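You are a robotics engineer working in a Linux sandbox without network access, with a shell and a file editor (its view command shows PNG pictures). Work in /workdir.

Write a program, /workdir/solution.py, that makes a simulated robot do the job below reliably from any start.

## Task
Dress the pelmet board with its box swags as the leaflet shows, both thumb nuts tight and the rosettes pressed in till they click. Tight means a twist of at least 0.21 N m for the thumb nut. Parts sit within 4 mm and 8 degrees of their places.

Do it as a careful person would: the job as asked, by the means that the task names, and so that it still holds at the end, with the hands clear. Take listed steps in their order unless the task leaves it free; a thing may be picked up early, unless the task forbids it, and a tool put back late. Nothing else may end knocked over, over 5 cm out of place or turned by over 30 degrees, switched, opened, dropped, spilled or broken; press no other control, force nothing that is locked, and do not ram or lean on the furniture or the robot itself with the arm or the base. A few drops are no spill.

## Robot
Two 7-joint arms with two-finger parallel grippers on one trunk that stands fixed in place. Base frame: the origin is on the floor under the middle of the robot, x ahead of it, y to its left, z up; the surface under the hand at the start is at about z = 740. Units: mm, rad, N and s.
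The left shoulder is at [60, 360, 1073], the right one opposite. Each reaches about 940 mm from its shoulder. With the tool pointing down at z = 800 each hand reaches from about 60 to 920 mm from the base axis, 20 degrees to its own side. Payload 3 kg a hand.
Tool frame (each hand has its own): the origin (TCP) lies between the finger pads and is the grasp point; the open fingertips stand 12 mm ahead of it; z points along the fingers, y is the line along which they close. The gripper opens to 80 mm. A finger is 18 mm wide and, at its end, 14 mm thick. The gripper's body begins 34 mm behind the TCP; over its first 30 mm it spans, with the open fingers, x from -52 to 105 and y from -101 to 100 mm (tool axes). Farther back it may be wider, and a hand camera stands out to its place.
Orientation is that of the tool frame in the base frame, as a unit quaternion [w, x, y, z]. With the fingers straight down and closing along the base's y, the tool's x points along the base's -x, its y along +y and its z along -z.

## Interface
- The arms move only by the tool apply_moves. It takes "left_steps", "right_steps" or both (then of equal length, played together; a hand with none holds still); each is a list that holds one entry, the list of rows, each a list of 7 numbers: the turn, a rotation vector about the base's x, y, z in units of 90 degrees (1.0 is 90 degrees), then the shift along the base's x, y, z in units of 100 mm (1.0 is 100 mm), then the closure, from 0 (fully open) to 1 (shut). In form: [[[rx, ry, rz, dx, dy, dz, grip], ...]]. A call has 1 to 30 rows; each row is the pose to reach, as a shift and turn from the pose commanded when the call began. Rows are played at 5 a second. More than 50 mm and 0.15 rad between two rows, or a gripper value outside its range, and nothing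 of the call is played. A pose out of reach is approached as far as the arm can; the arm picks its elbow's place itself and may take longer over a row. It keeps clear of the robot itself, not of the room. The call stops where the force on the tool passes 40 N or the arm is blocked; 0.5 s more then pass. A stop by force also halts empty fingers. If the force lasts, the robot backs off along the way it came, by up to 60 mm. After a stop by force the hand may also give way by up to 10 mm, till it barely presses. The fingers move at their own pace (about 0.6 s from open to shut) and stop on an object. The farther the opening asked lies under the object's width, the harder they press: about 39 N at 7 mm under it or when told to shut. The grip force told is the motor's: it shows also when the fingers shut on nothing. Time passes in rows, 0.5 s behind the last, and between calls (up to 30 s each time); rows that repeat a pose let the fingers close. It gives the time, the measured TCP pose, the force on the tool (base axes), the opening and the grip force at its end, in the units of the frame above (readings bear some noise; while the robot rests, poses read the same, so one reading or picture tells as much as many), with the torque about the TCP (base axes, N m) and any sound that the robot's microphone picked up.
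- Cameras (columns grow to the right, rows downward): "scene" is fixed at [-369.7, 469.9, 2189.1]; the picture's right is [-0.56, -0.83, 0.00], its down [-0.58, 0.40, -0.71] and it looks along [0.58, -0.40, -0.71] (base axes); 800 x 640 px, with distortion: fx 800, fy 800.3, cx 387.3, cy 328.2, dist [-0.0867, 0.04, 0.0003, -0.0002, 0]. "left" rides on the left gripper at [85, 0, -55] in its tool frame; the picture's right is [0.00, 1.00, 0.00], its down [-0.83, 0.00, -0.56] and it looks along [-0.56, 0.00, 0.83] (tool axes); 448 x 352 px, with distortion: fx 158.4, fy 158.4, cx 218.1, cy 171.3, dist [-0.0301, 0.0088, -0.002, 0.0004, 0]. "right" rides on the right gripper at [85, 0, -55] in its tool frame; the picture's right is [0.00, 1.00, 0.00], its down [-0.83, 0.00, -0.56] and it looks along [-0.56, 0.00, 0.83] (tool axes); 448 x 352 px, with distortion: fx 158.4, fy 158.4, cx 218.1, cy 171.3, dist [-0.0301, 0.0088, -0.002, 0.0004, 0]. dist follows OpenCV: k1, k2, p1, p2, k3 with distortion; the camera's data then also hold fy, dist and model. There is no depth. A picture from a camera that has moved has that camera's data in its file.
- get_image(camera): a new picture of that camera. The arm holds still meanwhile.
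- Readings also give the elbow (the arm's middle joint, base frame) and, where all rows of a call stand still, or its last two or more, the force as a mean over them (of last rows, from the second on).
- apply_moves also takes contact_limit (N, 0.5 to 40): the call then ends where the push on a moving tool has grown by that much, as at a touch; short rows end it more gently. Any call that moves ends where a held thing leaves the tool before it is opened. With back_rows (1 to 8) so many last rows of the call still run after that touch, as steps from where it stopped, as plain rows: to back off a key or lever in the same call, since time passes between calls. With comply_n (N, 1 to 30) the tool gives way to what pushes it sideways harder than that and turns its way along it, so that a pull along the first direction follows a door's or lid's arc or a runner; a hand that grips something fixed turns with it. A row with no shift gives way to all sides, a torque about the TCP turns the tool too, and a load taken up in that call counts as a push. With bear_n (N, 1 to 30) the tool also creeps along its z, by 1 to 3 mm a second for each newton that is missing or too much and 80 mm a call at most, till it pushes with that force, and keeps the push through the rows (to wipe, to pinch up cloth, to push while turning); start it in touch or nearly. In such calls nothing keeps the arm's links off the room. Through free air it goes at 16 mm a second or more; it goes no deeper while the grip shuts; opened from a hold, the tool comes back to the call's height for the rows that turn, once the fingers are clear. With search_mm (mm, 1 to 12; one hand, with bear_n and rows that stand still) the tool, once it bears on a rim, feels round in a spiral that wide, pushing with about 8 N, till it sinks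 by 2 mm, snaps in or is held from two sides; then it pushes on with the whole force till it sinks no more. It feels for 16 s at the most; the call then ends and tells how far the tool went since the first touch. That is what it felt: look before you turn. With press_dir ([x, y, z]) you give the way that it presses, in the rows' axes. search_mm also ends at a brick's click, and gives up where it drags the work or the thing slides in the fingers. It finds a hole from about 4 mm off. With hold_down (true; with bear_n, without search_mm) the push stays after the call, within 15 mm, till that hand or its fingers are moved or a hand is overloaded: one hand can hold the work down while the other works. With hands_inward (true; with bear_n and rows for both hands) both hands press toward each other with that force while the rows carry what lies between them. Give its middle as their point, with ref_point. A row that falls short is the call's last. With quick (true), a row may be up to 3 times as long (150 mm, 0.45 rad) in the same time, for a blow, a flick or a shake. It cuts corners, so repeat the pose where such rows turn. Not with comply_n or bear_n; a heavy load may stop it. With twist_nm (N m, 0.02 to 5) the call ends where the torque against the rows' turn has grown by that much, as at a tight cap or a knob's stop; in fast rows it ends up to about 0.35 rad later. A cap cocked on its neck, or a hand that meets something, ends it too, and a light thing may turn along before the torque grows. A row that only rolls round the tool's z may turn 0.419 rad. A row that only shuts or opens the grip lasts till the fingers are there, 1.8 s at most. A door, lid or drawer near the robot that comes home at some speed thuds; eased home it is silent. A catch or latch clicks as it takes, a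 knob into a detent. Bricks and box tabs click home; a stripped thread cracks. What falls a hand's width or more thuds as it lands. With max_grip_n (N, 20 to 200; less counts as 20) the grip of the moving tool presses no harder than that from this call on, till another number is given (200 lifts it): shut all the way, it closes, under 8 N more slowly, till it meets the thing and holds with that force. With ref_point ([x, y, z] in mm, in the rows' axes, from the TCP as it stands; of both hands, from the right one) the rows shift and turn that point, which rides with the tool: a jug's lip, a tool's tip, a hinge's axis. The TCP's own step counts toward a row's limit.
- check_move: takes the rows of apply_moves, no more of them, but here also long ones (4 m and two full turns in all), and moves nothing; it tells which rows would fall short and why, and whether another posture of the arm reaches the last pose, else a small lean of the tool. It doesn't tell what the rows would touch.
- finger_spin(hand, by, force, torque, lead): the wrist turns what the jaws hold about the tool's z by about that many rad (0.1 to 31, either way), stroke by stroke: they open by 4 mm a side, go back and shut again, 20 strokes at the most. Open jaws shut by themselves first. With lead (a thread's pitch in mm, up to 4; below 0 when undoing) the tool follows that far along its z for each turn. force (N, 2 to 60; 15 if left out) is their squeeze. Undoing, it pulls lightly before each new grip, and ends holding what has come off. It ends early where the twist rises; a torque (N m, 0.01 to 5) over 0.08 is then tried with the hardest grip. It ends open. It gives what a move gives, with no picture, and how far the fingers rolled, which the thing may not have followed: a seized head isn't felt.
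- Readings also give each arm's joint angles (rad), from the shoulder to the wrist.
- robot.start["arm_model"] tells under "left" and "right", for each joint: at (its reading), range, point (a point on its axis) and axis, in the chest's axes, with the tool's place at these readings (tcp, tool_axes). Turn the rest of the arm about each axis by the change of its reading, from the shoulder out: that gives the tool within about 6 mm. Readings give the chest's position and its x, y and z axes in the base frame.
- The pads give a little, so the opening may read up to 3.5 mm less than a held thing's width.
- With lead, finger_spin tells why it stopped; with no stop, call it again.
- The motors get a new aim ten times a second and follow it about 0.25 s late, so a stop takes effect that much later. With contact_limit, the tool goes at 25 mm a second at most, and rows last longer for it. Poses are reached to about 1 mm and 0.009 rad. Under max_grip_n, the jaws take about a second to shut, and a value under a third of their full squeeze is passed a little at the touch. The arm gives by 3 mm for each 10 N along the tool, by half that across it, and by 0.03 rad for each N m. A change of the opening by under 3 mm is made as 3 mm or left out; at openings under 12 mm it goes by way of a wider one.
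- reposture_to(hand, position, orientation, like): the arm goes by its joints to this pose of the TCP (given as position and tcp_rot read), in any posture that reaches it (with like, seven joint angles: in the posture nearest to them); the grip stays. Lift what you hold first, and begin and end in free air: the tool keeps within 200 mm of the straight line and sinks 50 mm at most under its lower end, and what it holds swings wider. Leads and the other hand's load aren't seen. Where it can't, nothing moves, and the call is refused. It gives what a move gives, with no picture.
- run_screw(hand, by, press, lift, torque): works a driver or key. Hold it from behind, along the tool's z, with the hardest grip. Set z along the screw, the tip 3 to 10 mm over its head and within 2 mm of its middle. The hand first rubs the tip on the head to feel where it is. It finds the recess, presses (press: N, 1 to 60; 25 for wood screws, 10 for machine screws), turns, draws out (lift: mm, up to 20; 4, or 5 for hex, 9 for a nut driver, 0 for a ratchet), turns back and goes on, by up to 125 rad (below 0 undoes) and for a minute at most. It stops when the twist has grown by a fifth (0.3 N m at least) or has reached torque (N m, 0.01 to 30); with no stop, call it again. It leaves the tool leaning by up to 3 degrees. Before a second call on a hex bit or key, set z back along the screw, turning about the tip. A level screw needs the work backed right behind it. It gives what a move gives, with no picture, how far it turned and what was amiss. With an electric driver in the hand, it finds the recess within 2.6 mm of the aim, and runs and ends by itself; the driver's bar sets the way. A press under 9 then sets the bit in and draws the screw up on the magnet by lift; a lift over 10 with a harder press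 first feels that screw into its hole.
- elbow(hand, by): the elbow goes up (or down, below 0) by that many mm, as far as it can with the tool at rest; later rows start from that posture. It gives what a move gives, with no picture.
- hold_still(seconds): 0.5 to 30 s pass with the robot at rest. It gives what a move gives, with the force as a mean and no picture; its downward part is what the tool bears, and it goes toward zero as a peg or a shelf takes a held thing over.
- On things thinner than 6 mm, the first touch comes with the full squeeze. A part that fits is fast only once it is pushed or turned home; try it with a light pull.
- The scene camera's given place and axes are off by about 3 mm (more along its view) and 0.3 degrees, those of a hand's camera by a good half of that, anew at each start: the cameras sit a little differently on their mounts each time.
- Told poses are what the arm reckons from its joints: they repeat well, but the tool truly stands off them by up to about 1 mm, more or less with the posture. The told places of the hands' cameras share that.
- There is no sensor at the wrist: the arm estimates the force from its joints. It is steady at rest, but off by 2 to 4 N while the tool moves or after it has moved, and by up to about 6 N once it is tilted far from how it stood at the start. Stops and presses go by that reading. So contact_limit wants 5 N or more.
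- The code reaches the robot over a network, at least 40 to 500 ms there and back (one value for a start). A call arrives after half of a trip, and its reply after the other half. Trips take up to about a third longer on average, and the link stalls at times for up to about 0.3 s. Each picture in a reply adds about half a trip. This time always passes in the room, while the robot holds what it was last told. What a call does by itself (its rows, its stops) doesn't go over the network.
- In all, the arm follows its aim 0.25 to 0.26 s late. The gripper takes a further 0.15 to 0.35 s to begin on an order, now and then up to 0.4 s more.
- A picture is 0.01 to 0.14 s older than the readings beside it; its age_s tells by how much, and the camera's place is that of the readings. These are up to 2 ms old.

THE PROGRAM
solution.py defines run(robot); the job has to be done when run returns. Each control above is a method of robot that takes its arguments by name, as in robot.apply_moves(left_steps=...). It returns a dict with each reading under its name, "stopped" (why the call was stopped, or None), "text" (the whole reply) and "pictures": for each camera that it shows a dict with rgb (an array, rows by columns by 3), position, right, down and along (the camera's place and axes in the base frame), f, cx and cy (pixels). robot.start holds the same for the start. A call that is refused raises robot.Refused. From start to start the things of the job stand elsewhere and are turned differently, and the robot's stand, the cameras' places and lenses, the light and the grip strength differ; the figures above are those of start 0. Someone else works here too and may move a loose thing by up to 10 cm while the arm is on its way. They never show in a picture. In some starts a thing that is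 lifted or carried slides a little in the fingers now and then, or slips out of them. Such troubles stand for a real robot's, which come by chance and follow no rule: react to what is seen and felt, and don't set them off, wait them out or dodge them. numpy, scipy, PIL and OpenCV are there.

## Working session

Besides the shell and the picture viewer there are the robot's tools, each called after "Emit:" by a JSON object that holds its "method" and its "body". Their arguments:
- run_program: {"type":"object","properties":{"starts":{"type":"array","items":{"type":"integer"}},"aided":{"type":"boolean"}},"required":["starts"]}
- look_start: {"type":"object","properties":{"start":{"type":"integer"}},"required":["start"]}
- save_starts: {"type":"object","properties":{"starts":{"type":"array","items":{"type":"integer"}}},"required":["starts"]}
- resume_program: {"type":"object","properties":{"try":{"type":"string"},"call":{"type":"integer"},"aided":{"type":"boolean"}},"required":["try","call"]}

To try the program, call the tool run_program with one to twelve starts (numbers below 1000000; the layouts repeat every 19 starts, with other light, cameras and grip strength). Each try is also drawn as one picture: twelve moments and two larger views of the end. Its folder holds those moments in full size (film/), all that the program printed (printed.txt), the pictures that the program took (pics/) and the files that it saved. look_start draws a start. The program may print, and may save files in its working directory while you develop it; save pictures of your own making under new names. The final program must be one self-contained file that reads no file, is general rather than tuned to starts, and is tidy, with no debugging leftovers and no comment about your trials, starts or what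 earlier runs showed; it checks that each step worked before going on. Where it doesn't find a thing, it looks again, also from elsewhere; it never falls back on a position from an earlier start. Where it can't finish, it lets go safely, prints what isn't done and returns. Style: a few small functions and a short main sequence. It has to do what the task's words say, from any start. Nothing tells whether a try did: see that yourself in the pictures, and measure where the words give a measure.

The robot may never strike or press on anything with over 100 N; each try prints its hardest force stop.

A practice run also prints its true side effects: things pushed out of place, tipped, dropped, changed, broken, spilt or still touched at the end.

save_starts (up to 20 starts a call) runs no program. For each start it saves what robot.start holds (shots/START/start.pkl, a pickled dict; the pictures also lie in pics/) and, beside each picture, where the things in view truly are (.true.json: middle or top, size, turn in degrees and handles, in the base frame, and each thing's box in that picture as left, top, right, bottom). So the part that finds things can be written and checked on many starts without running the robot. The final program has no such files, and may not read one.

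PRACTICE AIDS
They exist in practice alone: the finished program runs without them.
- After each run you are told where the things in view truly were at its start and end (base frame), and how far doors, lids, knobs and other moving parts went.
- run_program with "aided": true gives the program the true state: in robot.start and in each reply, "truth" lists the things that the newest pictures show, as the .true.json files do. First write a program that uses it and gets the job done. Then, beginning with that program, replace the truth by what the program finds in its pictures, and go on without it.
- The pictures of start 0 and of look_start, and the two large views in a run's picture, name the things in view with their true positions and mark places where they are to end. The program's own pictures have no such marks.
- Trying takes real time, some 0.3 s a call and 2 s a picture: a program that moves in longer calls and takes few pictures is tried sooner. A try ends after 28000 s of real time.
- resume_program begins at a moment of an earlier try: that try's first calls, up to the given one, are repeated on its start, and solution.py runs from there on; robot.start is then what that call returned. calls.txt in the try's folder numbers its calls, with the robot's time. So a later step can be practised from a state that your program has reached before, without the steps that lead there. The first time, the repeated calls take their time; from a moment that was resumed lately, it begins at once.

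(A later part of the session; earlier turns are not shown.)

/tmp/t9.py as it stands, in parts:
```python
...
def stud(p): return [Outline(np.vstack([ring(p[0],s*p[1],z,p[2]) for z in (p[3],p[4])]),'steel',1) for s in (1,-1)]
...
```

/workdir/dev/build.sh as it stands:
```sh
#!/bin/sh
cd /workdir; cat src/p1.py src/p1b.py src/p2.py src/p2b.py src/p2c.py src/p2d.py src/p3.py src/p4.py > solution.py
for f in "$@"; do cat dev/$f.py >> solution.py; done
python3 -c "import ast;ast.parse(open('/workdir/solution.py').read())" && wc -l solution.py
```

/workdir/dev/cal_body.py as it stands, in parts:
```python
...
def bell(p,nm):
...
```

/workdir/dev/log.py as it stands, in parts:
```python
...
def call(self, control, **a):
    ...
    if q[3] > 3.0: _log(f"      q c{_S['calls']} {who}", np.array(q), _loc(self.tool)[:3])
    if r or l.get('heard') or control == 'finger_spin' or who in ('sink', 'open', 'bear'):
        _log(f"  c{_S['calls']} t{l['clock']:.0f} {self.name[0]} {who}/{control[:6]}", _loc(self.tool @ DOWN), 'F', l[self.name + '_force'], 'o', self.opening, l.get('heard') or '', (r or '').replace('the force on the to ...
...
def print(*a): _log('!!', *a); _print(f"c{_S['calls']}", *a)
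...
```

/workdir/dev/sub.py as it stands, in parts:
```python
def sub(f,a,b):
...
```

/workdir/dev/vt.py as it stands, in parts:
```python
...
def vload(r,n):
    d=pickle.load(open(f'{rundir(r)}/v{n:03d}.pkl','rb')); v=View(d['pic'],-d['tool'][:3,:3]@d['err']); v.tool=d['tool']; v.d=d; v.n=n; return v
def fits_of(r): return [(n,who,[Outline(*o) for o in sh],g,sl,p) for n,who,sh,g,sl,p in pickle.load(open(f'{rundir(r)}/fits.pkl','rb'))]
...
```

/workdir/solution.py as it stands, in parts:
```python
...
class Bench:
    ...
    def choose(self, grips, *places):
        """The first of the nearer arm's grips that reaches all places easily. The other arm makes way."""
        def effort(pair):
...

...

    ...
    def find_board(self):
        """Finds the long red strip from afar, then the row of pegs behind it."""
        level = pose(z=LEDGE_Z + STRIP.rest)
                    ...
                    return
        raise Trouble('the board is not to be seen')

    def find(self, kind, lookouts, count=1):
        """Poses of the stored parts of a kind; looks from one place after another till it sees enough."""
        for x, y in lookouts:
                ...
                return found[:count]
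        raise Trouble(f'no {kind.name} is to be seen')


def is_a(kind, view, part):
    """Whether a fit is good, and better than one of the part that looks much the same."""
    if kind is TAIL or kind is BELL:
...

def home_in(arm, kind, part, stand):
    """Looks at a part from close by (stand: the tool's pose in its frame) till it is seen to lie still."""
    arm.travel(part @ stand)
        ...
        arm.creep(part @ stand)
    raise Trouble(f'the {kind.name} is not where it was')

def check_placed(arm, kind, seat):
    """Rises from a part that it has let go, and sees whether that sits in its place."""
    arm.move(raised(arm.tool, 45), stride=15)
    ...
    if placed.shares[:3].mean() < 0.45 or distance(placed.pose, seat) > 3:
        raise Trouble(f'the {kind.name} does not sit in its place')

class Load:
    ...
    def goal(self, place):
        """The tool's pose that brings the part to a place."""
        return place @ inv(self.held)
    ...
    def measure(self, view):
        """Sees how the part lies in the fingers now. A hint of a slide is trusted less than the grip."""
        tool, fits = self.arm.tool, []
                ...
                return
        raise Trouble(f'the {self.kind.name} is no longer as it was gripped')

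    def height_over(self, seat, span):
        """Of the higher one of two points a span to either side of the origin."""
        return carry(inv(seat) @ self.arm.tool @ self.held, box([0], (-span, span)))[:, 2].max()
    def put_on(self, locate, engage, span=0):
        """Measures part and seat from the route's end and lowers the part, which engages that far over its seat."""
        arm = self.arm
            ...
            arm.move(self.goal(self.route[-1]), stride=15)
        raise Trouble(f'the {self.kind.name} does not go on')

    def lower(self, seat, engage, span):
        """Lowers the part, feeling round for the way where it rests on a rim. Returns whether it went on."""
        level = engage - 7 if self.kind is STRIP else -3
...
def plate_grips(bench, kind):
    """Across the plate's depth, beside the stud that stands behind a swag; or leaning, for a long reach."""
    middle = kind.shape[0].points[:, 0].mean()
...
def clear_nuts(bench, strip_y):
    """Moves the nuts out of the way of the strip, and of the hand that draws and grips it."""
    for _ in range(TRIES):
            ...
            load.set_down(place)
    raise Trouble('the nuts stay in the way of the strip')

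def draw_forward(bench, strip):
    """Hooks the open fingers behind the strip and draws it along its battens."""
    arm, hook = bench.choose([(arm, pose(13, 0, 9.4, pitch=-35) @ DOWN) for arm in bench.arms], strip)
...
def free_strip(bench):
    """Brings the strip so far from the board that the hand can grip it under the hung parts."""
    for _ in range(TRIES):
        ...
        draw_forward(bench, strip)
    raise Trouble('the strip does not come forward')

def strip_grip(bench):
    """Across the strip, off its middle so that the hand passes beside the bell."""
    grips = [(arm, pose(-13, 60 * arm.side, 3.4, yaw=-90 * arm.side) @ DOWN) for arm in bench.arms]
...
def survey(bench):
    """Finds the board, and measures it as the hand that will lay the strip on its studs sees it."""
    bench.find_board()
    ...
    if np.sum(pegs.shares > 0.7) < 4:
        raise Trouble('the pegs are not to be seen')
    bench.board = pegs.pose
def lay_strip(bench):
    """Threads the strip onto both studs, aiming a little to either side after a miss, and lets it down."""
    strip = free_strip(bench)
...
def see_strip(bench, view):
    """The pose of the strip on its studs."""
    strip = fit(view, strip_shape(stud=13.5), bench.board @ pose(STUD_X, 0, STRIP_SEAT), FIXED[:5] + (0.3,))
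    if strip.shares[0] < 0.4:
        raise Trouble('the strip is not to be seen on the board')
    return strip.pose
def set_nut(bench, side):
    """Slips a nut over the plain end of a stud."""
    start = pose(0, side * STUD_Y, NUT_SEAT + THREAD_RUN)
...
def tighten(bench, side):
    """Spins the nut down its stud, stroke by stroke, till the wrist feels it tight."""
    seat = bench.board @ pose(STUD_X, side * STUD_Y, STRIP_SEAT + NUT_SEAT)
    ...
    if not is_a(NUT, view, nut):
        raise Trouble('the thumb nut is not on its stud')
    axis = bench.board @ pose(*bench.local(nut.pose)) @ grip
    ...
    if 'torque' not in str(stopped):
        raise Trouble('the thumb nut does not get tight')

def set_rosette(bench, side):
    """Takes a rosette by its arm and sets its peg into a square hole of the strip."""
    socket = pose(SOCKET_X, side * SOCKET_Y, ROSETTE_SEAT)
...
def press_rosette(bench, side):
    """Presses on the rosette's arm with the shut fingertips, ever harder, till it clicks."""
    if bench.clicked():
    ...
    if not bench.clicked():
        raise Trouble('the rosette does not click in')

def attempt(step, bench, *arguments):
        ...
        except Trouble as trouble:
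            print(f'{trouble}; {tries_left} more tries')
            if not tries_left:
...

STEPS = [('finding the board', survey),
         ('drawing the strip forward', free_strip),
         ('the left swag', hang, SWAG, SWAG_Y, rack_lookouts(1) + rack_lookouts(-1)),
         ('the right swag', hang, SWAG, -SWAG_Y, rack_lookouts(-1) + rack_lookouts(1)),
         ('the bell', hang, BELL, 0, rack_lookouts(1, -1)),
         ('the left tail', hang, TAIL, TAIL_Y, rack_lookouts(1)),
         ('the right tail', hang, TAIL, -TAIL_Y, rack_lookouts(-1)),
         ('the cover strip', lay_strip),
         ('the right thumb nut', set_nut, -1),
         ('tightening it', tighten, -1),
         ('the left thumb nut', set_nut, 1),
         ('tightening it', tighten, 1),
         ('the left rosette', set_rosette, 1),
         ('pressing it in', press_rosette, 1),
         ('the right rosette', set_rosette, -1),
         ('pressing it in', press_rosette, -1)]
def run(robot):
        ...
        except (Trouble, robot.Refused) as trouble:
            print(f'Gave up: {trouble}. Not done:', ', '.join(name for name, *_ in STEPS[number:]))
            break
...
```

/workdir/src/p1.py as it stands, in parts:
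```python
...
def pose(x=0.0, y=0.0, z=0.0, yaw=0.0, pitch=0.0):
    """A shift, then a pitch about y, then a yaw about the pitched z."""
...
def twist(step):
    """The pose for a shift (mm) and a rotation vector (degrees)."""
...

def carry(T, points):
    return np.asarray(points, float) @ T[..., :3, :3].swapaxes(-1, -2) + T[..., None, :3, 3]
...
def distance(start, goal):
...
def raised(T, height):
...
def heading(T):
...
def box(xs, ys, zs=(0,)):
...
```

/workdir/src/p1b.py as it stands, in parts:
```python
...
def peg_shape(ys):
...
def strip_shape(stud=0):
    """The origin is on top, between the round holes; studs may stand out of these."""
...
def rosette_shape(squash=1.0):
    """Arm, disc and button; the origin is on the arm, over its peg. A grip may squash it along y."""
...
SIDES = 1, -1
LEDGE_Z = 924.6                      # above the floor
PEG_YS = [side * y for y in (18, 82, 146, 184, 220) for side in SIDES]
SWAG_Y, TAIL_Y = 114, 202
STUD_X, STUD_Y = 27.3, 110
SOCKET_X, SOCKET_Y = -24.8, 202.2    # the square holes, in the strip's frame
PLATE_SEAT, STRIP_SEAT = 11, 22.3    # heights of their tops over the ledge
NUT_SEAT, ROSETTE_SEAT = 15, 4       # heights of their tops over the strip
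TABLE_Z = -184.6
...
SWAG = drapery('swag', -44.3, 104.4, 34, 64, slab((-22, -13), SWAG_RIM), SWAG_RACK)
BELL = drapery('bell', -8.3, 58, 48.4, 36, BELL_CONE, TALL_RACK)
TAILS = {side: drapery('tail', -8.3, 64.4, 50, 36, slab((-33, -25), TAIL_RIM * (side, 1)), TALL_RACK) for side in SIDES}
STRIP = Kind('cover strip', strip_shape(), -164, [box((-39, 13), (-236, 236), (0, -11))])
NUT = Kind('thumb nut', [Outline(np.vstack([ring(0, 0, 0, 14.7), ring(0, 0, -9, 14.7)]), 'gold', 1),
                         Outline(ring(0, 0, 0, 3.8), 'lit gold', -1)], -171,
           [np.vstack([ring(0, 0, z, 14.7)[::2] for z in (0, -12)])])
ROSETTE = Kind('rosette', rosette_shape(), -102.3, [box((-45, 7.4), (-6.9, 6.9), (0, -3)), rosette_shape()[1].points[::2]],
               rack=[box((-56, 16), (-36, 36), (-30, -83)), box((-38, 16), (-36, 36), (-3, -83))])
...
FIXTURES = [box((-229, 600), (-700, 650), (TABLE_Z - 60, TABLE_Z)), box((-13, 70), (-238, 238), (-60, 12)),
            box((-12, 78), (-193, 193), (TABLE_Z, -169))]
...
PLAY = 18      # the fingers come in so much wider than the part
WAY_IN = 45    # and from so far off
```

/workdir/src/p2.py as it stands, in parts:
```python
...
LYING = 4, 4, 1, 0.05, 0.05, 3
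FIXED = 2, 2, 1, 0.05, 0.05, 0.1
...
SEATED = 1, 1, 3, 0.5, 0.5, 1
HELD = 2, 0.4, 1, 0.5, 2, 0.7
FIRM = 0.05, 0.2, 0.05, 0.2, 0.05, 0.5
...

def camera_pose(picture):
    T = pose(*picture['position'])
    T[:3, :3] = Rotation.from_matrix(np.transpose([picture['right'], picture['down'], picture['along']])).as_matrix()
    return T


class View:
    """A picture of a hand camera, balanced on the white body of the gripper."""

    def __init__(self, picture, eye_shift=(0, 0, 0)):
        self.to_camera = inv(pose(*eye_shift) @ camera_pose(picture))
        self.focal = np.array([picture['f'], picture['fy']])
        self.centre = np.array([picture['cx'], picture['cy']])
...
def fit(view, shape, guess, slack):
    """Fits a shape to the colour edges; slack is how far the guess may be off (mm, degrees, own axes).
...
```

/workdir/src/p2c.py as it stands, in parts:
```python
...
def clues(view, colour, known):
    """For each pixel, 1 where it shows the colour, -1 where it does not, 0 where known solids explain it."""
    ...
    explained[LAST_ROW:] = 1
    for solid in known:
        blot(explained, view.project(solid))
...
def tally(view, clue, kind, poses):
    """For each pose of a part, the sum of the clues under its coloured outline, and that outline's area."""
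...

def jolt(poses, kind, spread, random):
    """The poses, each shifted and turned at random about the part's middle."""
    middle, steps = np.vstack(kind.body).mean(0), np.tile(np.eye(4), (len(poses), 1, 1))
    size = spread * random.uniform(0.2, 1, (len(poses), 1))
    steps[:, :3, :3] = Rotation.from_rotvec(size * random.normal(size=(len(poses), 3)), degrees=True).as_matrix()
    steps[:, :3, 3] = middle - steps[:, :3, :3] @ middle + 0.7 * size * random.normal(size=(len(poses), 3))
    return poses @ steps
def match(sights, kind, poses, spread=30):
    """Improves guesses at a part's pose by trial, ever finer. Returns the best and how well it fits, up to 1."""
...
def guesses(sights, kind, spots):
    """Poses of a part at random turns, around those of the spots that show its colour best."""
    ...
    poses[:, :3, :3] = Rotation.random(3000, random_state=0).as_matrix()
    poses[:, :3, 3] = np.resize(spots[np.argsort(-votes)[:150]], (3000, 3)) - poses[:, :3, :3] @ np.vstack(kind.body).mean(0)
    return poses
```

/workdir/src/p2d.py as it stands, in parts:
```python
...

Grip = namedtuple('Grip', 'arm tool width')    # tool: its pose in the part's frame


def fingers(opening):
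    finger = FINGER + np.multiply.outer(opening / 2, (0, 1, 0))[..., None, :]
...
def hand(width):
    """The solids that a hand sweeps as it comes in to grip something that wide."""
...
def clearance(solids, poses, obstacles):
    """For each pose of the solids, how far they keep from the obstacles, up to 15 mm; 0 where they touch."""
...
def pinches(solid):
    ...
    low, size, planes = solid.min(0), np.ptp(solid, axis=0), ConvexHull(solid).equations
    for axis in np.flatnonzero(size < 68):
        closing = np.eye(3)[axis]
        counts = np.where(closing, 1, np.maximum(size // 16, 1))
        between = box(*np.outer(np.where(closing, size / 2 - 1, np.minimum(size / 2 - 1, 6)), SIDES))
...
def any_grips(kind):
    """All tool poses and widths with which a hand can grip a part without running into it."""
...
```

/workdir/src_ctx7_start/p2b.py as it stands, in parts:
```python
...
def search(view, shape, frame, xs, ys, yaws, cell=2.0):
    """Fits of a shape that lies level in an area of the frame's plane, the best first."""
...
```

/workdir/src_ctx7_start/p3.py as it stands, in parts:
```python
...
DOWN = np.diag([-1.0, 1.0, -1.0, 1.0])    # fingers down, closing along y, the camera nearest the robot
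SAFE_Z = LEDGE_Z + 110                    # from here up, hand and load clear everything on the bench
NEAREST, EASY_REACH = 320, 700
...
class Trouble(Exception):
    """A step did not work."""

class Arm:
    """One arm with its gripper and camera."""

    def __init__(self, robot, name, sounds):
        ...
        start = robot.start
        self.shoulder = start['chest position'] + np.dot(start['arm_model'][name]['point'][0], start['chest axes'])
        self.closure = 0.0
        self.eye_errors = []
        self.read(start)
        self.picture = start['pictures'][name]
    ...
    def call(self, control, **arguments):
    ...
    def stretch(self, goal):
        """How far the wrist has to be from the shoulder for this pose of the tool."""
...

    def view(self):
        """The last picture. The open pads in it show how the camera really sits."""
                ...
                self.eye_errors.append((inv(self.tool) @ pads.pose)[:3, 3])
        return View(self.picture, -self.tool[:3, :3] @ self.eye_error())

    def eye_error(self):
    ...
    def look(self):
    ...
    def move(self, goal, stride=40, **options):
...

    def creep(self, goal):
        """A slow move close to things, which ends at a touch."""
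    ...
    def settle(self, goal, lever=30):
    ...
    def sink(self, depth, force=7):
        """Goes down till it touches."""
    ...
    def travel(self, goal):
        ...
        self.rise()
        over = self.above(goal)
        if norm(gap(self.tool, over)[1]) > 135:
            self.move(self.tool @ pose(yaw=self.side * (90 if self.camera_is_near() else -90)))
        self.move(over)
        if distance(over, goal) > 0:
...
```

```bash
cd /workdir; python3 - <<'E'
import sys; sys.path.insert(0,'dev')
from sub import *
sub('src/p2d.py',"np.flatnonzero(size < 68)","np.flatnonzero((size > 7) & (size < 68))")
sub('src/p2d.py',"np.maximum(size // 16, 1)","size // 32 * 2 + 1")
sub('src/p2d.py',"Grip = namedtuple('Grip', 'arm tool width')    # tool: its pose in the part's frame\n\n\n","")
# ---- arm
sub('src/p3.py','''class Arm:
''','''class Lost(Trouble):
    """A part does not lie as it was stored."""


class Arm:
''')
sub('src/p3.py','''        self.shoulder = start['chest position'] + np.dot(start['arm_model'][name]['point'][0], start['chest axes'])
        self.closure = 0.0
        self.eye_errors = []
''','''        self.model, self.chest = start['arm_model'][name], framed(start['chest position'], start['chest axes'])
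        self.shoulder = carry(self.chest, self.model['point'])[0]
        self.closure, self.load, self.eye_errors = 0.0, None, []
''')
sub('src/p1.py','''def carry(T, points):''','''def framed(origin, axes):
    T = pose(*origin)
    T[:3, :3] = Rotation.from_matrix(np.transpose(axes)).as_matrix()
    return T


def carry(T, points):''')
between('src/p2.py',"def camera_pose","class View",'''def camera_pose(picture):
    return framed(picture['position'], [picture['right'], picture['down'], picture['along']])


''')
sub('src/p3.py','''    def view(self):''','''    def posture(self, goal):
        """Joint angles, as near as may be to those of the start, that reach a pose with ease; or None."""
        def miss(angles):
            T = self.chest
            for point, axis, turn in zip(model['point'], model['axis'], angles - model['at']):
                joint = np.eye(4)
                joint[:3, :3] = cv2.Rodrigues(turn * np.array(axis))[0]
                joint[:3, 3] = point - joint[:3, :3] @ point
                T = T @ joint
            return np.r_[((T @ tip - goal)[:3] * (50, 50, 50, 1)).ravel(), 0.3 * (angles - model['at'])[:6]]

        model = self.model
        tip, (low, high) = framed(model['tcp'], model['tool_axes']), np.transpose(model['range'])
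        for roll in (-2.2, 0.6) if 235 < self.stretch(goal) < EASY_REACH + 10 else ():
            found = least_squares(miss, np.r_[model['at'][:6], roll], bounds=(low + 0.2, high - 0.2), max_nfev=40)
            if norm(found.fun[:12]) < 0.5 and abs(found.x[2]) < 1:
                return found.x.tolist()

    def reaches(self, *goals):
        return all(self.posture(goal) for goal in goals)

    def view(self):''')
sub('src/p3.py','''        return View(self.picture, -self.tool[:3, :3] @ self.eye_error())
''','''        pads = [carry(self.tool, finger) for finger in fingers(self.opening)]
        return View(self.picture, -self.tool[:3, :3] @ self.eye_error(), pads)
''')
sub('src/p2.py','''    def __init__(self, picture, eye_shift=(0, 0, 0)):
        self.to_camera = inv(pose(*eye_shift) @ camera_pose(picture))
''','''    def __init__(self, picture, eye_shift=(0, 0, 0), in_front=()):
        self.to_camera, self.in_front = inv(pose(*eye_shift) @ camera_pose(picture)), list(in_front)
''')
sub('src/p2c.py',"for solid in known:","for solid in known + view.in_front:")
sub('src/p3.py','''    def creep(self, goal):''','''    def swing(self, goal):
        """Goes by the joints, through free air, to a pose that may be turned any way."""
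        turn = np.roll(Rotation.from_matrix(goal[:3, :3]).as_quat(), 1)
        try:
            stopped = self.call('reposture_to', hand=self.name, position=goal[:3, 3].tolist(), orientation=turn.tolist(),
                                like=self.posture(goal) or self.model['at'])
        except self.robot.Refused as refusal:
            stopped = str(refusal)
        if stopped:
            raise Trouble(stopped.split(';')[0])

    def creep(self, goal):''')
sub('src/p3.py','''        over = self.above(goal)
        if norm''','''        over = self.above(goal)
        if self.tool[2, 2] > -0.8:
            self.swing(raised(over, 60))
        elif norm''')
sub('dev/vt.py',"v=View(d['pic'],-d['tool'][:3,:3]@d['err'])","v=View(d['pic'],-d['tool'][:3,:3]@d['err'],[carry(d['tool'],f) for f in fingers(d['opening'])])")
E
cat > src/p4.py <<'E'


# ---------------------------------------------------------------- the bench

TRIES = 4
TABLE_LOOKOUTS = (-130, 0), (-130, 110), (-130, -110), (-60, 0)

Grip = namedtuple('Grip', 'arm tool width')    # tool: its pose in the frame of the part


def rack_lookouts(*sides):
    return [(x, side * y) for x, y in ((-60, 400), (-130, 330), (-40, 520)) for side in sides]


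class Bench:
    """Both arms, what is known of the things on the bench, and the search for stored parts."""

    def __init__(self, robot):
        self.sounds = []
        self.arms = [Arm(robot, name, self.sounds) for name in ('right', 'left')]
        self.board, self.racks, self.placed = None, [], []

    def local(self, T):
        return (inv(self.board) @ T)[:3, 3]

    def clicked(self):
        return any('snap' in sound for sound in self.sounds)

    def other(self, arm):
        return self.arms[arm is self.arms[0]]

    def obstacles(self, parts=()):
        """The solids of the bench, of the parts in place and of further parts, each a kind and a pose."""
        return [carry(self.board, solid) for solid in FIXTURES] + self.racks + bodies([*self.placed, *parts])

    def for_both(self, tool, width=0):
        return [Grip(arm, tool, width) for arm in self.arms]

    def choose(self, grips, *places):
        """The first of the nearer arm's grips that reaches all places easily. The other arm makes way."""
        def effort(grip):
            return (max(EASY_REACH, *(grip.arm.stretch(T @ grip.tool) for T in places)),
                    max(norm(T[:3, 3] - grip.arm.shoulder) for T in places))

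        grip = min(grips, key=effort)
        self.other(grip.arm).park()
        return grip

    def look_from(self, place):
        arm = self.choose(self.for_both(DOWN), place).arm
        arm.open()
        arm.travel(place @ DOWN)
        return arm.look()

    def first_views(self):
        yield from [arm.view() for arm in self.arms]
        for yaw in (0, -45, 45, -90, 90):
            yield self.look_from(pose(yaw=yaw) @ pose(520, 0, SAFE_Z + 140))

    def find_board(self):
        """Finds the long red strip from afar, then the row of pegs behind it."""
        level = pose(z=LEDGE_Z + STRIP.rest)
        for view in self.first_views():
            strip = search(view, STRIP.shape[:1], level, (-200, 900), (-900, 900), np.arange(-90, 90, 3), cell=5)[0]
            if strip.shares[0] < 0.7:
                continue
            near = raised(strip.pose, LEDGE_Z - strip.pose[2, 3])
            if near[:2, 0] @ near[:2, 3] < 0:
                near = near @ pose(-26, yaw=180)
            for x in (30, -30):
                view = self.look_from(near @ pose(x, 0, 130))
                pegs = search(view, peg_shape(PEG_YS), near, (-40, 260), (-160, 160), np.arange(-30, 31))[0]
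                if pegs.shares.mean() > 0.7:
                    self.board = pegs.pose
                    return
        raise Trouble('the board is not to be seen')

    def look_out(self, x, y):
        return self.look_from(self.board @ pose(x, y, 150 if abs(y) > 250 else 110))

    def spot(self, kind, view, y):
        """Poses of the stored parts of a kind that a view from that far along the board shows."""
        area = ((-260, -25), (y - 300, y + 300)) if abs(y) < 250 else ((-300, 150), np.sign(y) * np.r_[250, 700])
        yaws = [0] if kind is NUT else np.arange(-40, 41, 2 if kind is STRIP else 5)
        fits = search(view, kind.shape, raised(self.board, kind.rest), *area, yaws)
        found = [part.pose for part in fits if is_a(kind, view, part)]
        self.racks += [carry(part, solid) for part in found for solid in kind.rack]
        return found

    def find(self, kind, lookouts, count=1):
        """Poses of the stored parts of a kind; looks from one place after another till it sees enough."""
        found = []
        for x, y in lookouts:
            found = max(self.spot(kind, self.look_out(x, y), y), found, key=len)
            if len(found) >= count:
                break
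        if not found:
            raise Lost(f'no {kind.name} is to be seen')
        return found[:count]


def bodies(parts):
    return [carry(T, solid) for kind, T in parts for solid in kind.body]


def is_a(kind, view, part):
    """Whether a fit is good, and better than one of the part that looks much the same."""
    rival = {'tail': BELL, 'bell': TAILS[1]}.get(kind.name)
    if rival and fit(view, rival.shape, part.pose, LYING).shares[0] > part.shares[0]:
        return False
    return part.shares[0] > 0.5 and (kind is STRIP or part.shares[1:].mean() > 0.55)


def home_in(arm, kind, part, stand):
    """Looks at a part from close by (stand: the tool's pose in its frame) till it is seen to lie still."""
    arm.travel(part @ stand)
    for _ in range(TRIES):
        view = arm.look()
        close = fit(view, kind.shape, part, LYING)
        if not is_a(kind, view, close):
            break
        if distance(close.pose, part) < 4:
            return close.pose
        part = close.pose
        arm.creep(part @ stand)
    raise Lost(f'the {kind.name} is not where it was')


def check_placed(arm, kind, seat):
    """Rises from a part that it has let go, and sees whether that sits in its place."""
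    arm.move(raised(arm.tool, 45), stride=15)
    placed = fit(arm.look(), kind.shape, seat, SEATED)
    if placed.shares[:3].mean() < 0.45 or distance(placed.pose, seat) > 3:
        raise Trouble(f'the {kind.name} does not sit in its place')


# ---------------------------------------------------------------- a part in the hand

SLIDES = (0, 0, 0), (0, 0, 6), (0, 0, -6), (5, 0, 0), (-5, 0, 0), (0, 5, 0), (0, 0, 12), (0, 0, -12)


class Load:
    """Grips a part from close by. It then knows how that lies in the fingers, and the way it has come."""

    def __init__(self, kind, part, grip, touch=False):
        self.kind, self.origin, self.route, self.grip = kind, part, [], grip
        self.arm, self.held = grip.arm, inv(grip.tool)
        self.arm.open(grip.width + PLAY)
        self.arm.creep(raised(self.goal(part), 6 * touch))
        if touch:
            self.arm.sink(12, force=5)
        self.held[::2, 3] = (inv(self.arm.tool) @ part)[::2, 3]
        self.arm.open(0)
        self.arm.load = self
        if not self.in_fingers():
            self.release()
            self.arm.move(self.arm.tool @ pose(z=-WAY_IN), stride=15)
            raise Trouble(f'the fingers missed the {kind.name}')

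    def in_fingers(self):
        return max(self.grip.width - 8, 4) < self.arm.opening < self.grip.width + 8

    def goal(self, place):
        """The tool's pose that brings the part to a place."""
        return place @ inv(self.held)

    def carry(self, *places):
        """Takes the part along a route; from where it lay, it is first lifted a little."""
        if not self.route:
            self.route = [raised(self.origin, 22)]
            self.arm.move(self.goal(self.route[0]), stride=5)
        for place in places:
            self.arm.move(self.goal(place), stride=35)
            self.route.append(place)

    def swing(self, place):
        """Turns the part over in free air, from where there is no straight way back."""
        self.arm.swing(self.goal(place))
        self.origin, self.route = None, [place]

    def release(self):
        self.arm.load = None
        self.arm.open(self.grip.width + 9)

    def set_down(self, place):
        self.arm.move(raised(self.goal(place), 16), stride=10, contact_limit=10)
        self.arm.sink(20)
        self.release()
        self.arm.move(self.arm.tool @ pose(z=-30), stride=15)

    def put_back(self, board):
        """Takes the part back the way it came, or else lays it on the bare table beside the racks."""
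        if not self.in_fingers():
            return self.release()
        for place in reversed(self.route):
            self.arm.move(self.goal(place), stride=25)
        if self.origin is not None:
            return self.set_down(self.origin)
        over = board @ pose(-110, 540 * self.arm.side, 280) @ DOWN
        self.arm.swing(over)
        with suppress(Trouble):
            self.arm.creep(raised(over, TABLE_Z - 250))
        self.release()

    def measure(self, view):
        """Sees how the part lies in the fingers now. A hint of a slide is trusted less than the grip."""
        tool, fits = self.arm.tool, []
        shapes = [self.kind.shape] + [rosette_shape(0.6)] * (self.kind is ROSETTE)
        shapes = [[o._replace(points=carry(self.held, o.points)) for o in shape] for shape in shapes]
        for x, z, pitch in SLIDES if self.in_fingers() else ():
            fits += [(fit(view, shape, tool @ pose(x, 0, z, pitch=pitch), HELD), shape) for shape in shapes]
            best, shape = max(fits, key=lambda pair: pair[0].shares.sum())
            if best.shares[0] > 0.4 and best.shares[0] + best.shares[1:].max() > 1.3:
                slide = norm(carry(best.pose, shape[0].points) - carry(tool, shape[0].points), axis=1).max()
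                if slide < 2.5 and self.kind is not STRIP:
                    best = fit(view, shape, tool, FIRM)
                self.held = inv(tool) @ best.pose @ self.held
                return
        raise Trouble(f'the {self.kind.name} is no longer as it was gripped')

    def height_over(self, seat, span):
        """Of the higher one of two points a span to either side of the origin."""
        return carry(inv(seat) @ self.arm.tool @ self.held, box([0], (-span, span)))[:, 2].max()

    def put_on(self, locate, engage, span=0):
        """Measures part and seat from the route's end and lowers the part, which engages that far over its seat."""
        arm = self.arm
        for _ in range(TRIES):
            view = arm.look()
            self.measure(view)
            seat = locate(view)
            arm.move(raised(self.goal(seat), engage + 8), stride=10, contact_limit=10)
            arm.move(raised(self.goal(seat), engage + 3), stride=3)
            arm.settle(raised(self.goal(seat), engage + 3), 4 + 1.5 * span)
            if self.lower(seat, engage, span):
                return seat
            arm.move(raised(self.goal(seat), engage + 12), stride=5)
            arm.move(self.goal(self.route[-1]), stride=15)
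        raise Trouble(f'the {self.kind.name} does not go on')

    def lower(self, seat, engage, span):
        """Lowers the part, feeling round for the way where it rests on a rim. Returns whether it went on."""
        level = engage - 7 if self.kind is STRIP else -3
        self.arm.sink(self.height_over(seat, 0) - level, force=11)
        if self.kind is not STRIP and self.height_over(seat, 0) > 3.5:
            self.arm.bear(8, search_mm=3)
        if span:
            self.measure(self.arm.look())
        return self.height_over(seat, span) < max(level, 0) + 3.5
E
cat > src/p5.py <<'E'


# ---------------------------------------------------------------- fallen parts

SWING_Z = SAFE_Z + 150    # parts are turned over at this height


def sight(view, kind, parts):
    """A view with its clues to a part, given the other parts that are known."""
    colour = kind.shape[0].colour
    return view, clues(view, colour, bodies(part for part in parts if part[0].shape[0].colour == colour))


def find_fallen(bench, kind, side):
    """Looks along the whole bench for a part that may lie any way. Returns its pose, the sights and all other parts."""
    views, parts = [], list(bench.placed)
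    for y in (400, 110, -110, -400):
        views.append(bench.look_out(-130 if abs(y) < 250 else -60, y))
        stored = (STRIP, NUT) if abs(y) < 250 else (SWAG, BELL, TAILS[np.sign(y)], ROSETTE)
        parts += [(other, T) for other in stored if other is not kind or side * y < 0
                  for T in bench.spot(other, views[-1], y)]
    sights = [sight(view, kind, parts) for view in views]
    spots = carry(bench.board, box(range(-240, 120, 10), range(-620, 620, 10), np.arange(TABLE_Z, 50, 10)))
    x, y, _ = bench.local(match(sights, kind, guesses(sights, kind, spots))[0] @ pose(*middle(kind)))
    for aside in (-100, 0, 100):
        stand = bench.board @ pose(min(x, -120), np.clip(y + aside, -600, 560), 50)
        sights.append(sight(bench.look_from(stand), kind, parts))
    part, quality = match(sights, kind, guesses(sights, kind, spots))
    if quality < 0.3:
        raise Trouble(f'the {kind.name} is not to be found on the bench')
    return part, sights, parts


def recheck(kind, part, sights):
    """The pose of a part that should lie as expected; the last sight is from close by."""
    found, _ = match(sights, kind, np.array([part] * 5), spread=5)
    (agreement, area), = tally(*sights[-1], kind, found[None])
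    if agreement < 0.2 * area:
        raise Trouble(f'the {kind.name} is not where it was')
    return found


def way_out(kind, part, grip, obstacles):
    """A route that lifts a part clear of everything, first towards the front if need be; or None."""
    solids, high = kind.body + [carry(grip.tool, solid) for solid in hand(grip.width)], SWING_Z - (part @ grip.tool)[2, 3]
    front = -obstacles[0][4] + obstacles[0][0]
    for forward in np.outer((0, 50, 100), front / norm(front)):
        out = pose(*forward) @ raised(part, 25)
        way = [pose(*forward * share) @ raised(part, 25) for share in (0.5, 1)] + [raised(out, z) for z in range(25, 250, 25)]
        route = [out, raised(out, high - 25)]
        if clearance(solids, np.array(way), obstacles).min() > 2 and grip.arm.reaches(*np.array([part, *route]) @ grip.tool):
            return route


def meeting(*grips):
    """A pose of the part at which both arms reach their grips, coming down from either side; or None."""
    right, left = [grip.tool for grip in sorted(grips, key=lambda grip: grip.arm.side)]
    half = np.arccos(np.clip(left[:3, 2] @ right[:3, 2], -1, 1)) / 2
    ways = [(0, -side * np.sin(half), -np.cos(half)) for side in SIDES]
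    for pitch in (-20, -45, 5) if 0.4 < half < 1.4 else ():
        turn = twist(np.r_[0, 0, 0, Rotation.align_vectors(ways, [left[:3, 2], right[:3, 2]])[0].as_rotvec(degrees=True)])
        place = pose(610, 0, SWING_Z, pitch=pitch) @ turn @ pose(*-(left[:3, 3] + right[:3, 3]) / 2)
        if all(grip.arm.reaches(place @ grip.tool, place @ grip.tool @ pose(z=-130)) for grip in grips):
            return place


def plan(bench, kind, part, goals, obstacles):
    """Grips that lead to one of the goal grips, by turns of either arm, and the way out for the first of them."""
    def room(beside):
        return clearance(hand(widths), tools, [carry(beside.tool, solid) for solid in hand(beside.width)])

    def best(arm, merits, count):
        return [Grip(arm, tools[i], widths[i]) for i in np.argsort(-merits)[:count] if merits[i] > 0]

    def chains(margin):
        yield from ([goal] for goal in goals if clearance(hand(goal.width), (part @ goal.tool)[None], obstacles) > 1)
        picks = (free > margin) * (upright > 0.45) * (free.clip(0, 10) + 10 * upright)
        for goal in goals:
            yield from ([pick, goal] for pick in best(bench.other(goal.arm), picks * (room(goal) > 6), 12))
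        for goal in goals[:2]:
            for pick in best(goal.arm, picks, 12) :
                between = np.minimum(room(goal), room(pick))
                yield from ([pick, grip, goal] for grip in best(bench.other(goal.arm), (between - 6) * (widths + 20), 4))

    tools, widths = any_grips(kind)
    free, upright = clearance(hand(widths), part @ tools, obstacles), -(part @ tools)[:, 2, 2]
    for margin in (5, 2):
        for chain in chains(margin):
            route = way_out(kind, part, chain[0], obstacles)
            if route and all(meeting(*pair) is not None for pair in zip(chain, chain[1:])):
                return chain, route
    raise Trouble(f'the {kind.name} lies out of reach')


def hand_over(load, grip, parts):
    """Passes a part to the other hand."""
    place, giver = meeting(load.grip, grip), load.arm
    load.swing(place)
    grip.arm.open()
    grip.arm.swing(place @ grip.tool @ pose(z=-130))
    try:
        views = [giver.look(), grip.arm.look()]
        grip.arm.move(place @ grip.tool @ pose(z=-WAY_IN), stride=15)
        views.append(grip.arm.look())
        for view in views[1:]:
            view.in_front += views[0].in_front
        place = recheck(load.kind, place, [sight(view, load.kind, parts) for view in views])
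        taken = Load(load.kind, place, grip)
        taken.origin = None
        load.release()
    finally:
        idle = grip.arm if giver.load else giver
        idle.open()
        idle.move(idle.tool @ pose(z=-130), stride=15)
        idle.park()
    return taken


def retrieve(bench, kind, goals, place):
    """Takes up a fallen part, passes it from hand to hand till one of the goal grips has it, and brings it to a place."""
    part, sights, parts = find_fallen(bench, kind, np.sign(round(bench.local(place)[1])))
    goals = [goal for goal in goals if goal.arm.stretch(place @ goal.tool) < EASY_REACH] or [bench.choose(goals, place)]
    (pick, *further), route = plan(bench, kind, part, goals, bench.obstacles(parts))
    arm = pick.arm
    bench.other(arm).park()
    arm.open()
    arm.rise()
    arm.swing(route[1] @ pick.tool)
    way_in = [route[1] @ pick.tool] + [T @ pick.tool @ pose(z=-WAY_IN) for T in (route[0], part)]
    try:
        for goal in way_in[1:]:
            arm.move(goal, stride=15, contact_limit=15)
        load = Load(kind, recheck(kind, part, sights + [sight(arm.look(), kind, parts)]), pick)
    except Trouble:
        for goal in reversed(way_in):
            arm.move(goal, stride=15)
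        raise
    load.carry(*route)
    for grip in further:
        load = hand_over(load, grip, parts)
    load.swing(raised(place, SWING_Z - place[2, 3]))
    load.carry(place)
    return load
E
cat > src/p6.py <<'E'


# ---------------------------------------------------------------- the steps

FRONT_X = -125        # the strip is gripped with its holes this far before the pegs
NUT_ROW_X = -195      # nuts that lie in its way wait this far before the pegs
THREAD_LEAD, THREAD_RUN = 1.25, 7.3
NUT_GRIP, NUT_WIDTH = pose(z=2.3) @ DOWN, 29
TIGHT = 0.4           # N m


def plate_grips(bench, kind):
    """Across the plate's depth, beside the stud that stands behind a swag; or leaning, for a long reach."""
    plate = kind.shape[0].points
    centre, (depth, length, _) = plate[:, 0].mean(), np.ptp(plate, axis=0)
    aside = 24 if kind is SWAG else 0
    grips = [Grip(arm, pose(centre, aside * arm.side, 5, yaw=-90 * arm.side) @ DOWN, depth) for arm in bench.arms]
    if kind is BELL:
        grips += bench.for_both(pose(centre + 4, 0, 6, yaw=180, pitch=-25) @ DOWN, length)
    return grips


def unrack(bench, kind, lookouts, seat):
    """Takes a swag, tail or bell off its rack and along the front of the board, no higher than it has to go."""
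    part, = bench.find(kind, lookouts)
    grip = bench.choose(plate_grips(bench, kind), part, seat)
    part = home_in(grip.arm, kind, part, raised(grip.tool, 45))
    load = Load(kind, part, grip)
    if kind is SWAG:
        load.carry(part @ pose(-6, 0, 25), part @ pose(-6, -190 * np.sign(bench.local(part)[1]), 25))
    else:
        load.carry(part @ pose(-68, 0, 25), seat @ pose(-58, 0, 10))
    return load


def hang(bench, kind, y, lookouts):
    """Hangs a swag, tail or bell on the two pegs around y."""
    def locate(view):
        pegs = fit(view, peg_shape([peg for peg in PEG_YS if abs(peg - y) < 40]), bench.board, FIXED)
        return (pegs.pose if pegs.shares.max() > 0.6 else bench.board) @ pose(0, y, PLATE_SEAT)

    seat = bench.board @ pose(0, y, PLATE_SEAT)
    before = seat @ pose(-42, 0, 26)
    try:
        load = unrack(bench, kind, lookouts, seat)
        load.carry(before)
    except Lost:
        load = retrieve(bench, kind, plate_grips(bench, kind), before)
    seat = load.put_on(locate, engage=11, span=18)
    load.release()
    check_placed(load.arm, kind, seat)
    bench.placed.append((kind, seat))


def grip_nut(bench, nut, place, near):
    """Grips a nut, turned so that the hand keeps clear of the bench and of the parts near it."""
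    grip = bench.choose(bench.for_both(NUT_GRIP, NUT_WIDTH), nut, place)
    turns = np.array([pose(yaw=yaw) for yaw in sorted(range(-90, 91, 15), key=abs)])
    for looked in (False, True):
        nuts = bench.board @ pose(*bench.local(nut)) @ turns
        free = clearance(hand(NUT_WIDTH), nuts @ NUT_GRIP, bench.obstacles(near)[1:]).clip(0, 8)
        if free.max() < 2:
            raise Lost('the thumb nut lies in a corner')
        nut = nuts[free.argmax()]
        if not looked:
            nut = home_in(grip.arm, NUT, nut, raised(NUT_GRIP, 45))
    return Load(NUT, nut, grip)


def clear_nuts(bench, strip):
    """Moves the nuts out of the way of the strip, and of the hand that draws and grips it."""
    strip_y = bench.local(strip)[1]
    for _ in range(TRIES):
        nuts = bench.find(NUT, TABLE_LOOKOUTS, 2)
        blocking = [nut for nut in nuts if bench.local(nut)[0] < bench.local(strip)[0]
                    and (bench.local(nut)[0] > NUT_ROW_X + 12 or abs(bench.local(nut)[1] - strip_y) < 100)]
        if not blocking:
            return
        others = [nut for nut in nuts if nut is not blocking[0]]
        places = [bench.board @ pose(NUT_ROW_X, strip_y + y, NUT.rest) for y in (125, -125, 190, -190)]
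        place = min(places, key=lambda T: distance(T, blocking[0]) + 1000 * any(distance(T, nut) < 60 for nut in others))
        load = grip_nut(bench, blocking[0], place, [(STRIP, strip)] + [(NUT, nut) for nut in others])
        load.carry(raised(place, 22))
        load.set_down(place)
    raise Trouble('the nuts stay in the way of the strip')


def draw_forward(bench, strip):
    """Hooks the open fingers behind the strip and draws it along its battens."""
    arm, hook, _ = bench.choose(bench.for_both(pose(13, 0, 9.4, pitch=-35) @ DOWN), strip)
    if bench.placed and clearance(hand(80), (strip @ pose(9, 0, 12) @ hook)[None], bodies(bench.placed)) < 2:
        raise Lost('the strip lies under the drapes')
    arm.open()
    strip = home_in(arm, STRIP, strip, pose(-50, 0, 65) @ DOWN)
    arm.move(strip @ pose(-25, 0, 20) @ hook, stride=20)
    arm.creep(strip @ pose(3, 0, 12) @ hook)
    arm.creep(strip @ pose(9) @ hook)
    end = bench.board @ pose(FRONT_X, bench.local(strip)[1], STRIP.rest)
    try:
        arm.move(end @ pose(5) @ hook, stride=4, contact_limit=20)
    finally:
        arm.move(arm.tool @ inv(hook) @ pose(3, 0, 20) @ hook, stride=10)
        arm.move(end @ pose(5, 0, 50) @ DOWN)


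def free_strip(bench):
    """Brings the strip so far from the board that the hand can grip it under the hung parts."""
    for _ in range(TRIES):
        strip, = bench.find(STRIP, TABLE_LOOKOUTS)
        clear_nuts(bench, strip)
        if bench.local(strip)[0] < FRONT_X + 3 and abs(heading(inv(bench.board) @ strip)) < 2.5:
            return strip
        draw_forward(bench, strip)
    raise Trouble('the strip does not come forward')


def strip_grip(bench):
    """Across the strip, off its middle so that the hand passes beside the bell."""
    grips = [Grip(arm, pose(-13, 60 * arm.side, 3.4, yaw=-90 * arm.side) @ DOWN, 52) for arm in bench.arms]
    return bench.choose(grips, bench.board @ pose(STUD_X, 0, STRIP_SEAT))


def survey(bench):
    """Finds the board, and measures it as the hand that will lay the strip on its studs sees it."""
    bench.find_board()
    arm, tool, _ = strip_grip(bench)
    arm.travel(bench.board @ pose(-10, 0, 70) @ tool)
    pegs = fit(arm.look(), peg_shape(PEG_YS), bench.board, FIXED[:5] + (0.5,))
    if np.sum(pegs.shares > 0.7) < 4:
        raise Trouble('the pegs are not to be seen')
    bench.board = pegs.pose


def lay_strip(bench):
    """Threads the strip onto both studs, aiming a little to either side after a miss, and lets it down."""
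    seat = bench.board @ pose(STUD_X, 0, STRIP_SEAT)
    aims, before = (seat @ pose(y=y) for y in (0, -1, 1, 0)), seat @ pose(-20, 0, 42)
    try:
        strip, grip = free_strip(bench), strip_grip(bench)
        strip = home_in(grip.arm, STRIP, strip, pose(-12, 0, 40) @ grip.tool)
        load = Load(STRIP, strip, grip)
        load.carry(strip @ pose(-8, 0, 35), seat @ pose(-160, 0, 42), before)
    except Lost:
        load = retrieve(bench, STRIP, [strip_grip(bench)], before)
    load.put_on(lambda view: next(aims), engage=26, span=STUD_Y)
    load.arm.sink(load.height_over(seat, 0) + 1, force=11)
    load.release()
    check_placed(load.arm, STRIP, seat)
    bench.placed.append((STRIP, seat))


def see_strip(bench, view):
    """The pose of the strip on its studs."""
    strip = fit(view, strip_shape(stud=13.5), bench.board @ pose(STUD_X, 0, STRIP_SEAT), FIXED[:5] + (0.3,))
    if strip.shares[0] < 0.4:
        raise Trouble('the strip is not to be seen on the board')
    return strip.pose


def set_nut(bench, side):
    """Slips a nut over the plain end of a stud."""
    start = pose(0, side * STUD_Y, NUT_SEAT + THREAD_RUN)
    seat = bench.board @ pose(STUD_X, 0, STRIP_SEAT) @ start
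    try:
        nut, = bench.find(NUT, TABLE_LOOKOUTS)
        load = grip_nut(bench, nut, seat, [])
        foot = bench.board @ pose(-115, bench.local(nut)[1].clip(-STUD_Y, STUD_Y), NUT.rest + 22)
        load.carry(foot, raised(foot, seat[2, 3] + 28 - foot[2, 3]), raised(seat, 28))
    except Lost:
        load = retrieve(bench, NUT, bench.for_both(NUT_GRIP, NUT_WIDTH), raised(seat, 28))
    seat = load.put_on(lambda view: see_strip(bench, view) @ start, engage=6)
    load.release()
    check_placed(load.arm, NUT, seat)
    bench.placed.append((NUT, raised(seat, -THREAD_RUN)))


def tighten(bench, side):
    """Spins the nut down its stud, stroke by stroke, till the wrist feels it tight."""
    seat = bench.board @ pose(STUD_X, side * STUD_Y, STRIP_SEAT + NUT_SEAT)
    arm = bench.choose(bench.for_both(NUT_GRIP), seat).arm
    arm.open(46)
    arm.travel(raised(seat @ NUT_GRIP, 50))
    view = arm.look()
    nut = max((fit(view, NUT.shape, raised(seat, height), SEATED) for height in (0, THREAD_RUN)),
              key=lambda found: found.shares.mean())
    if not is_a(NUT, view, nut):
        raise Trouble('the thumb nut is not on its stud')
    axis = bench.board @ pose(*bench.local(nut.pose)) @ NUT_GRIP
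    arm.creep(axis)
    for _ in range(6):
        stopped = arm.call('finger_spin', hand=arm.name, by=31, lead=THREAD_LEAD, torque=TIGHT, force=15)
        arm.closure = 1 - arm.opening / 80
        if stopped:
            break
        arm.move(raised(axis, arm.tool[2, 3] - axis[2, 3]))
    check_placed(arm, NUT, seat)
    if 'torque' not in str(stopped):
        raise Trouble('the thumb nut does not get tight')


def set_rosette(bench, side):
    """Takes a rosette by its arm and sets its peg into a square hole of the strip."""
    socket = pose(SOCKET_X, side * SOCKET_Y, ROSETTE_SEAT)
    seat = bench.board @ pose(STUD_X, 0, STRIP_SEAT) @ socket
    before = seat @ pose(-10, -30 * side, 40)
    grips = [grip for lean in (0, -6) for grip in bench.for_both(pose(1.8, 0, -2.8, pitch=lean) @ pose(z=12) @ DOWN, 12)]
    try:
        part, = bench.find(ROSETTE, rack_lookouts(-1, 1))
        grip = bench.choose(grips, part, seat)
        load = Load(ROSETTE, home_in(grip.arm, ROSETTE, part, raised(grip.tool, 50)), grip, touch=True)
        load.carry(raised(part, before[2, 3] - part[2, 3]), before)
    except Lost:
        load = retrieve(bench, ROSETTE, grips, before)
    bench.sounds.clear()
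    seat = load.put_on(lambda view: see_strip(bench, view) @ socket, engage=10)
    load.release()
    check_placed(load.arm, ROSETTE, seat)
    bench.placed.append((ROSETTE, seat))


def press_rosette(bench, side):
    """Presses on the rosette's arm with the shut fingertips, ever harder, till it clicks."""
    if bench.clicked():
        return
    seat = bench.board @ pose(STUD_X + SOCKET_X, side * SOCKET_Y, STRIP_SEAT + ROSETTE_SEAT)
    arm, tips, _ = bench.choose(bench.for_both(pose(z=12) @ DOWN), seat)
    arm.travel(raised(seat @ tips, 30))
    arm.open(0)
    arm.creep(raised(seat @ tips, 7))
    arm.sink(10, force=5)
    for force in (12, 18, 27):
        if not bench.clicked():
            arm.bear(force)
    check_placed(arm, ROSETTE, seat)
    if not bench.clicked():
        raise Trouble('the rosette does not click in')


def attempt(step, bench, *arguments):
    """Does a step. Where that goes wrong, it puts down what is held and begins anew."""
    for tries_left in reversed(range(TRIES + 2)):
        try:
            return step(bench, *arguments)
        except Trouble as trouble:
            print(f'{trouble}; {tries_left} more tries')
            for arm in bench.arms:
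                if arm.load:
                    with suppress(Trouble):
                        arm.load.put_back(bench.board)
            if not tries_left:
                raise


STEPS = [('finding the board', survey),
         ('drawing the strip forward', free_strip),
         ('the left swag', hang, SWAG, SWAG_Y, rack_lookouts(1)),
         ('the right swag', hang, SWAG, -SWAG_Y, rack_lookouts(-1)),
         ('the bell', hang, BELL, 0, rack_lookouts(1, -1)),
         ('the left tail', hang, TAILS[1], TAIL_Y, rack_lookouts(1)),
         ('the right tail', hang, TAILS[-1], -TAIL_Y, rack_lookouts(-1)),
         ('the cover strip', lay_strip),
         ('the right thumb nut', set_nut, -1),
         ('tightening it', tighten, -1),
         ('the left thumb nut', set_nut, 1),
         ('tightening it', tighten, 1),
         ('the left rosette', set_rosette, 1),
         ('pressing it in', press_rosette, 1),
         ('the right rosette', set_rosette, -1),
         ('pressing it in', press_rosette, -1)]


def run(robot):
    bench = Bench(robot)
    for number, (_, step, *arguments) in enumerate(STEPS):
        try:
            attempt(step, bench, *arguments)
        except (Trouble, robot.Refused) as trouble:
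            print(f'Gave up: {trouble}. Not done:', ', '.join(name for name, *_ in STEPS[number:]))
            break
    for arm in bench.arms:
        with suppress(Trouble, robot.Refused):
            arm.park()
E
python3 - <<'E'
import sys; sys.path.insert(0,'dev')
from sub import *
sub('src/p2c.py','''def jolt(poses''','''def middle(kind):
    corners = np.vstack(kind.body)
    return (corners.min(0) + corners.max(0)) / 2


def jolt(poses''')
sub('src/p2c.py',"    middle, steps = np.vstack(kind.body).mean(0), np.tile","    centre, steps = middle(kind), np.tile")
sub('src/p2c.py',"= middle - steps[:, :3, :3] @ middle +","= centre - steps[:, :3, :3] @ centre +")
sub('src/p2c.py',"@ np.vstack(kind.body).mean(0)","@ middle(kind)")
E
sed -i 's/src\/p4.py/src\/p4.py src\/p5.py src\/p6.py/' dev/build.sh; dev/build.sh
```

```text
1266 solution.py
```

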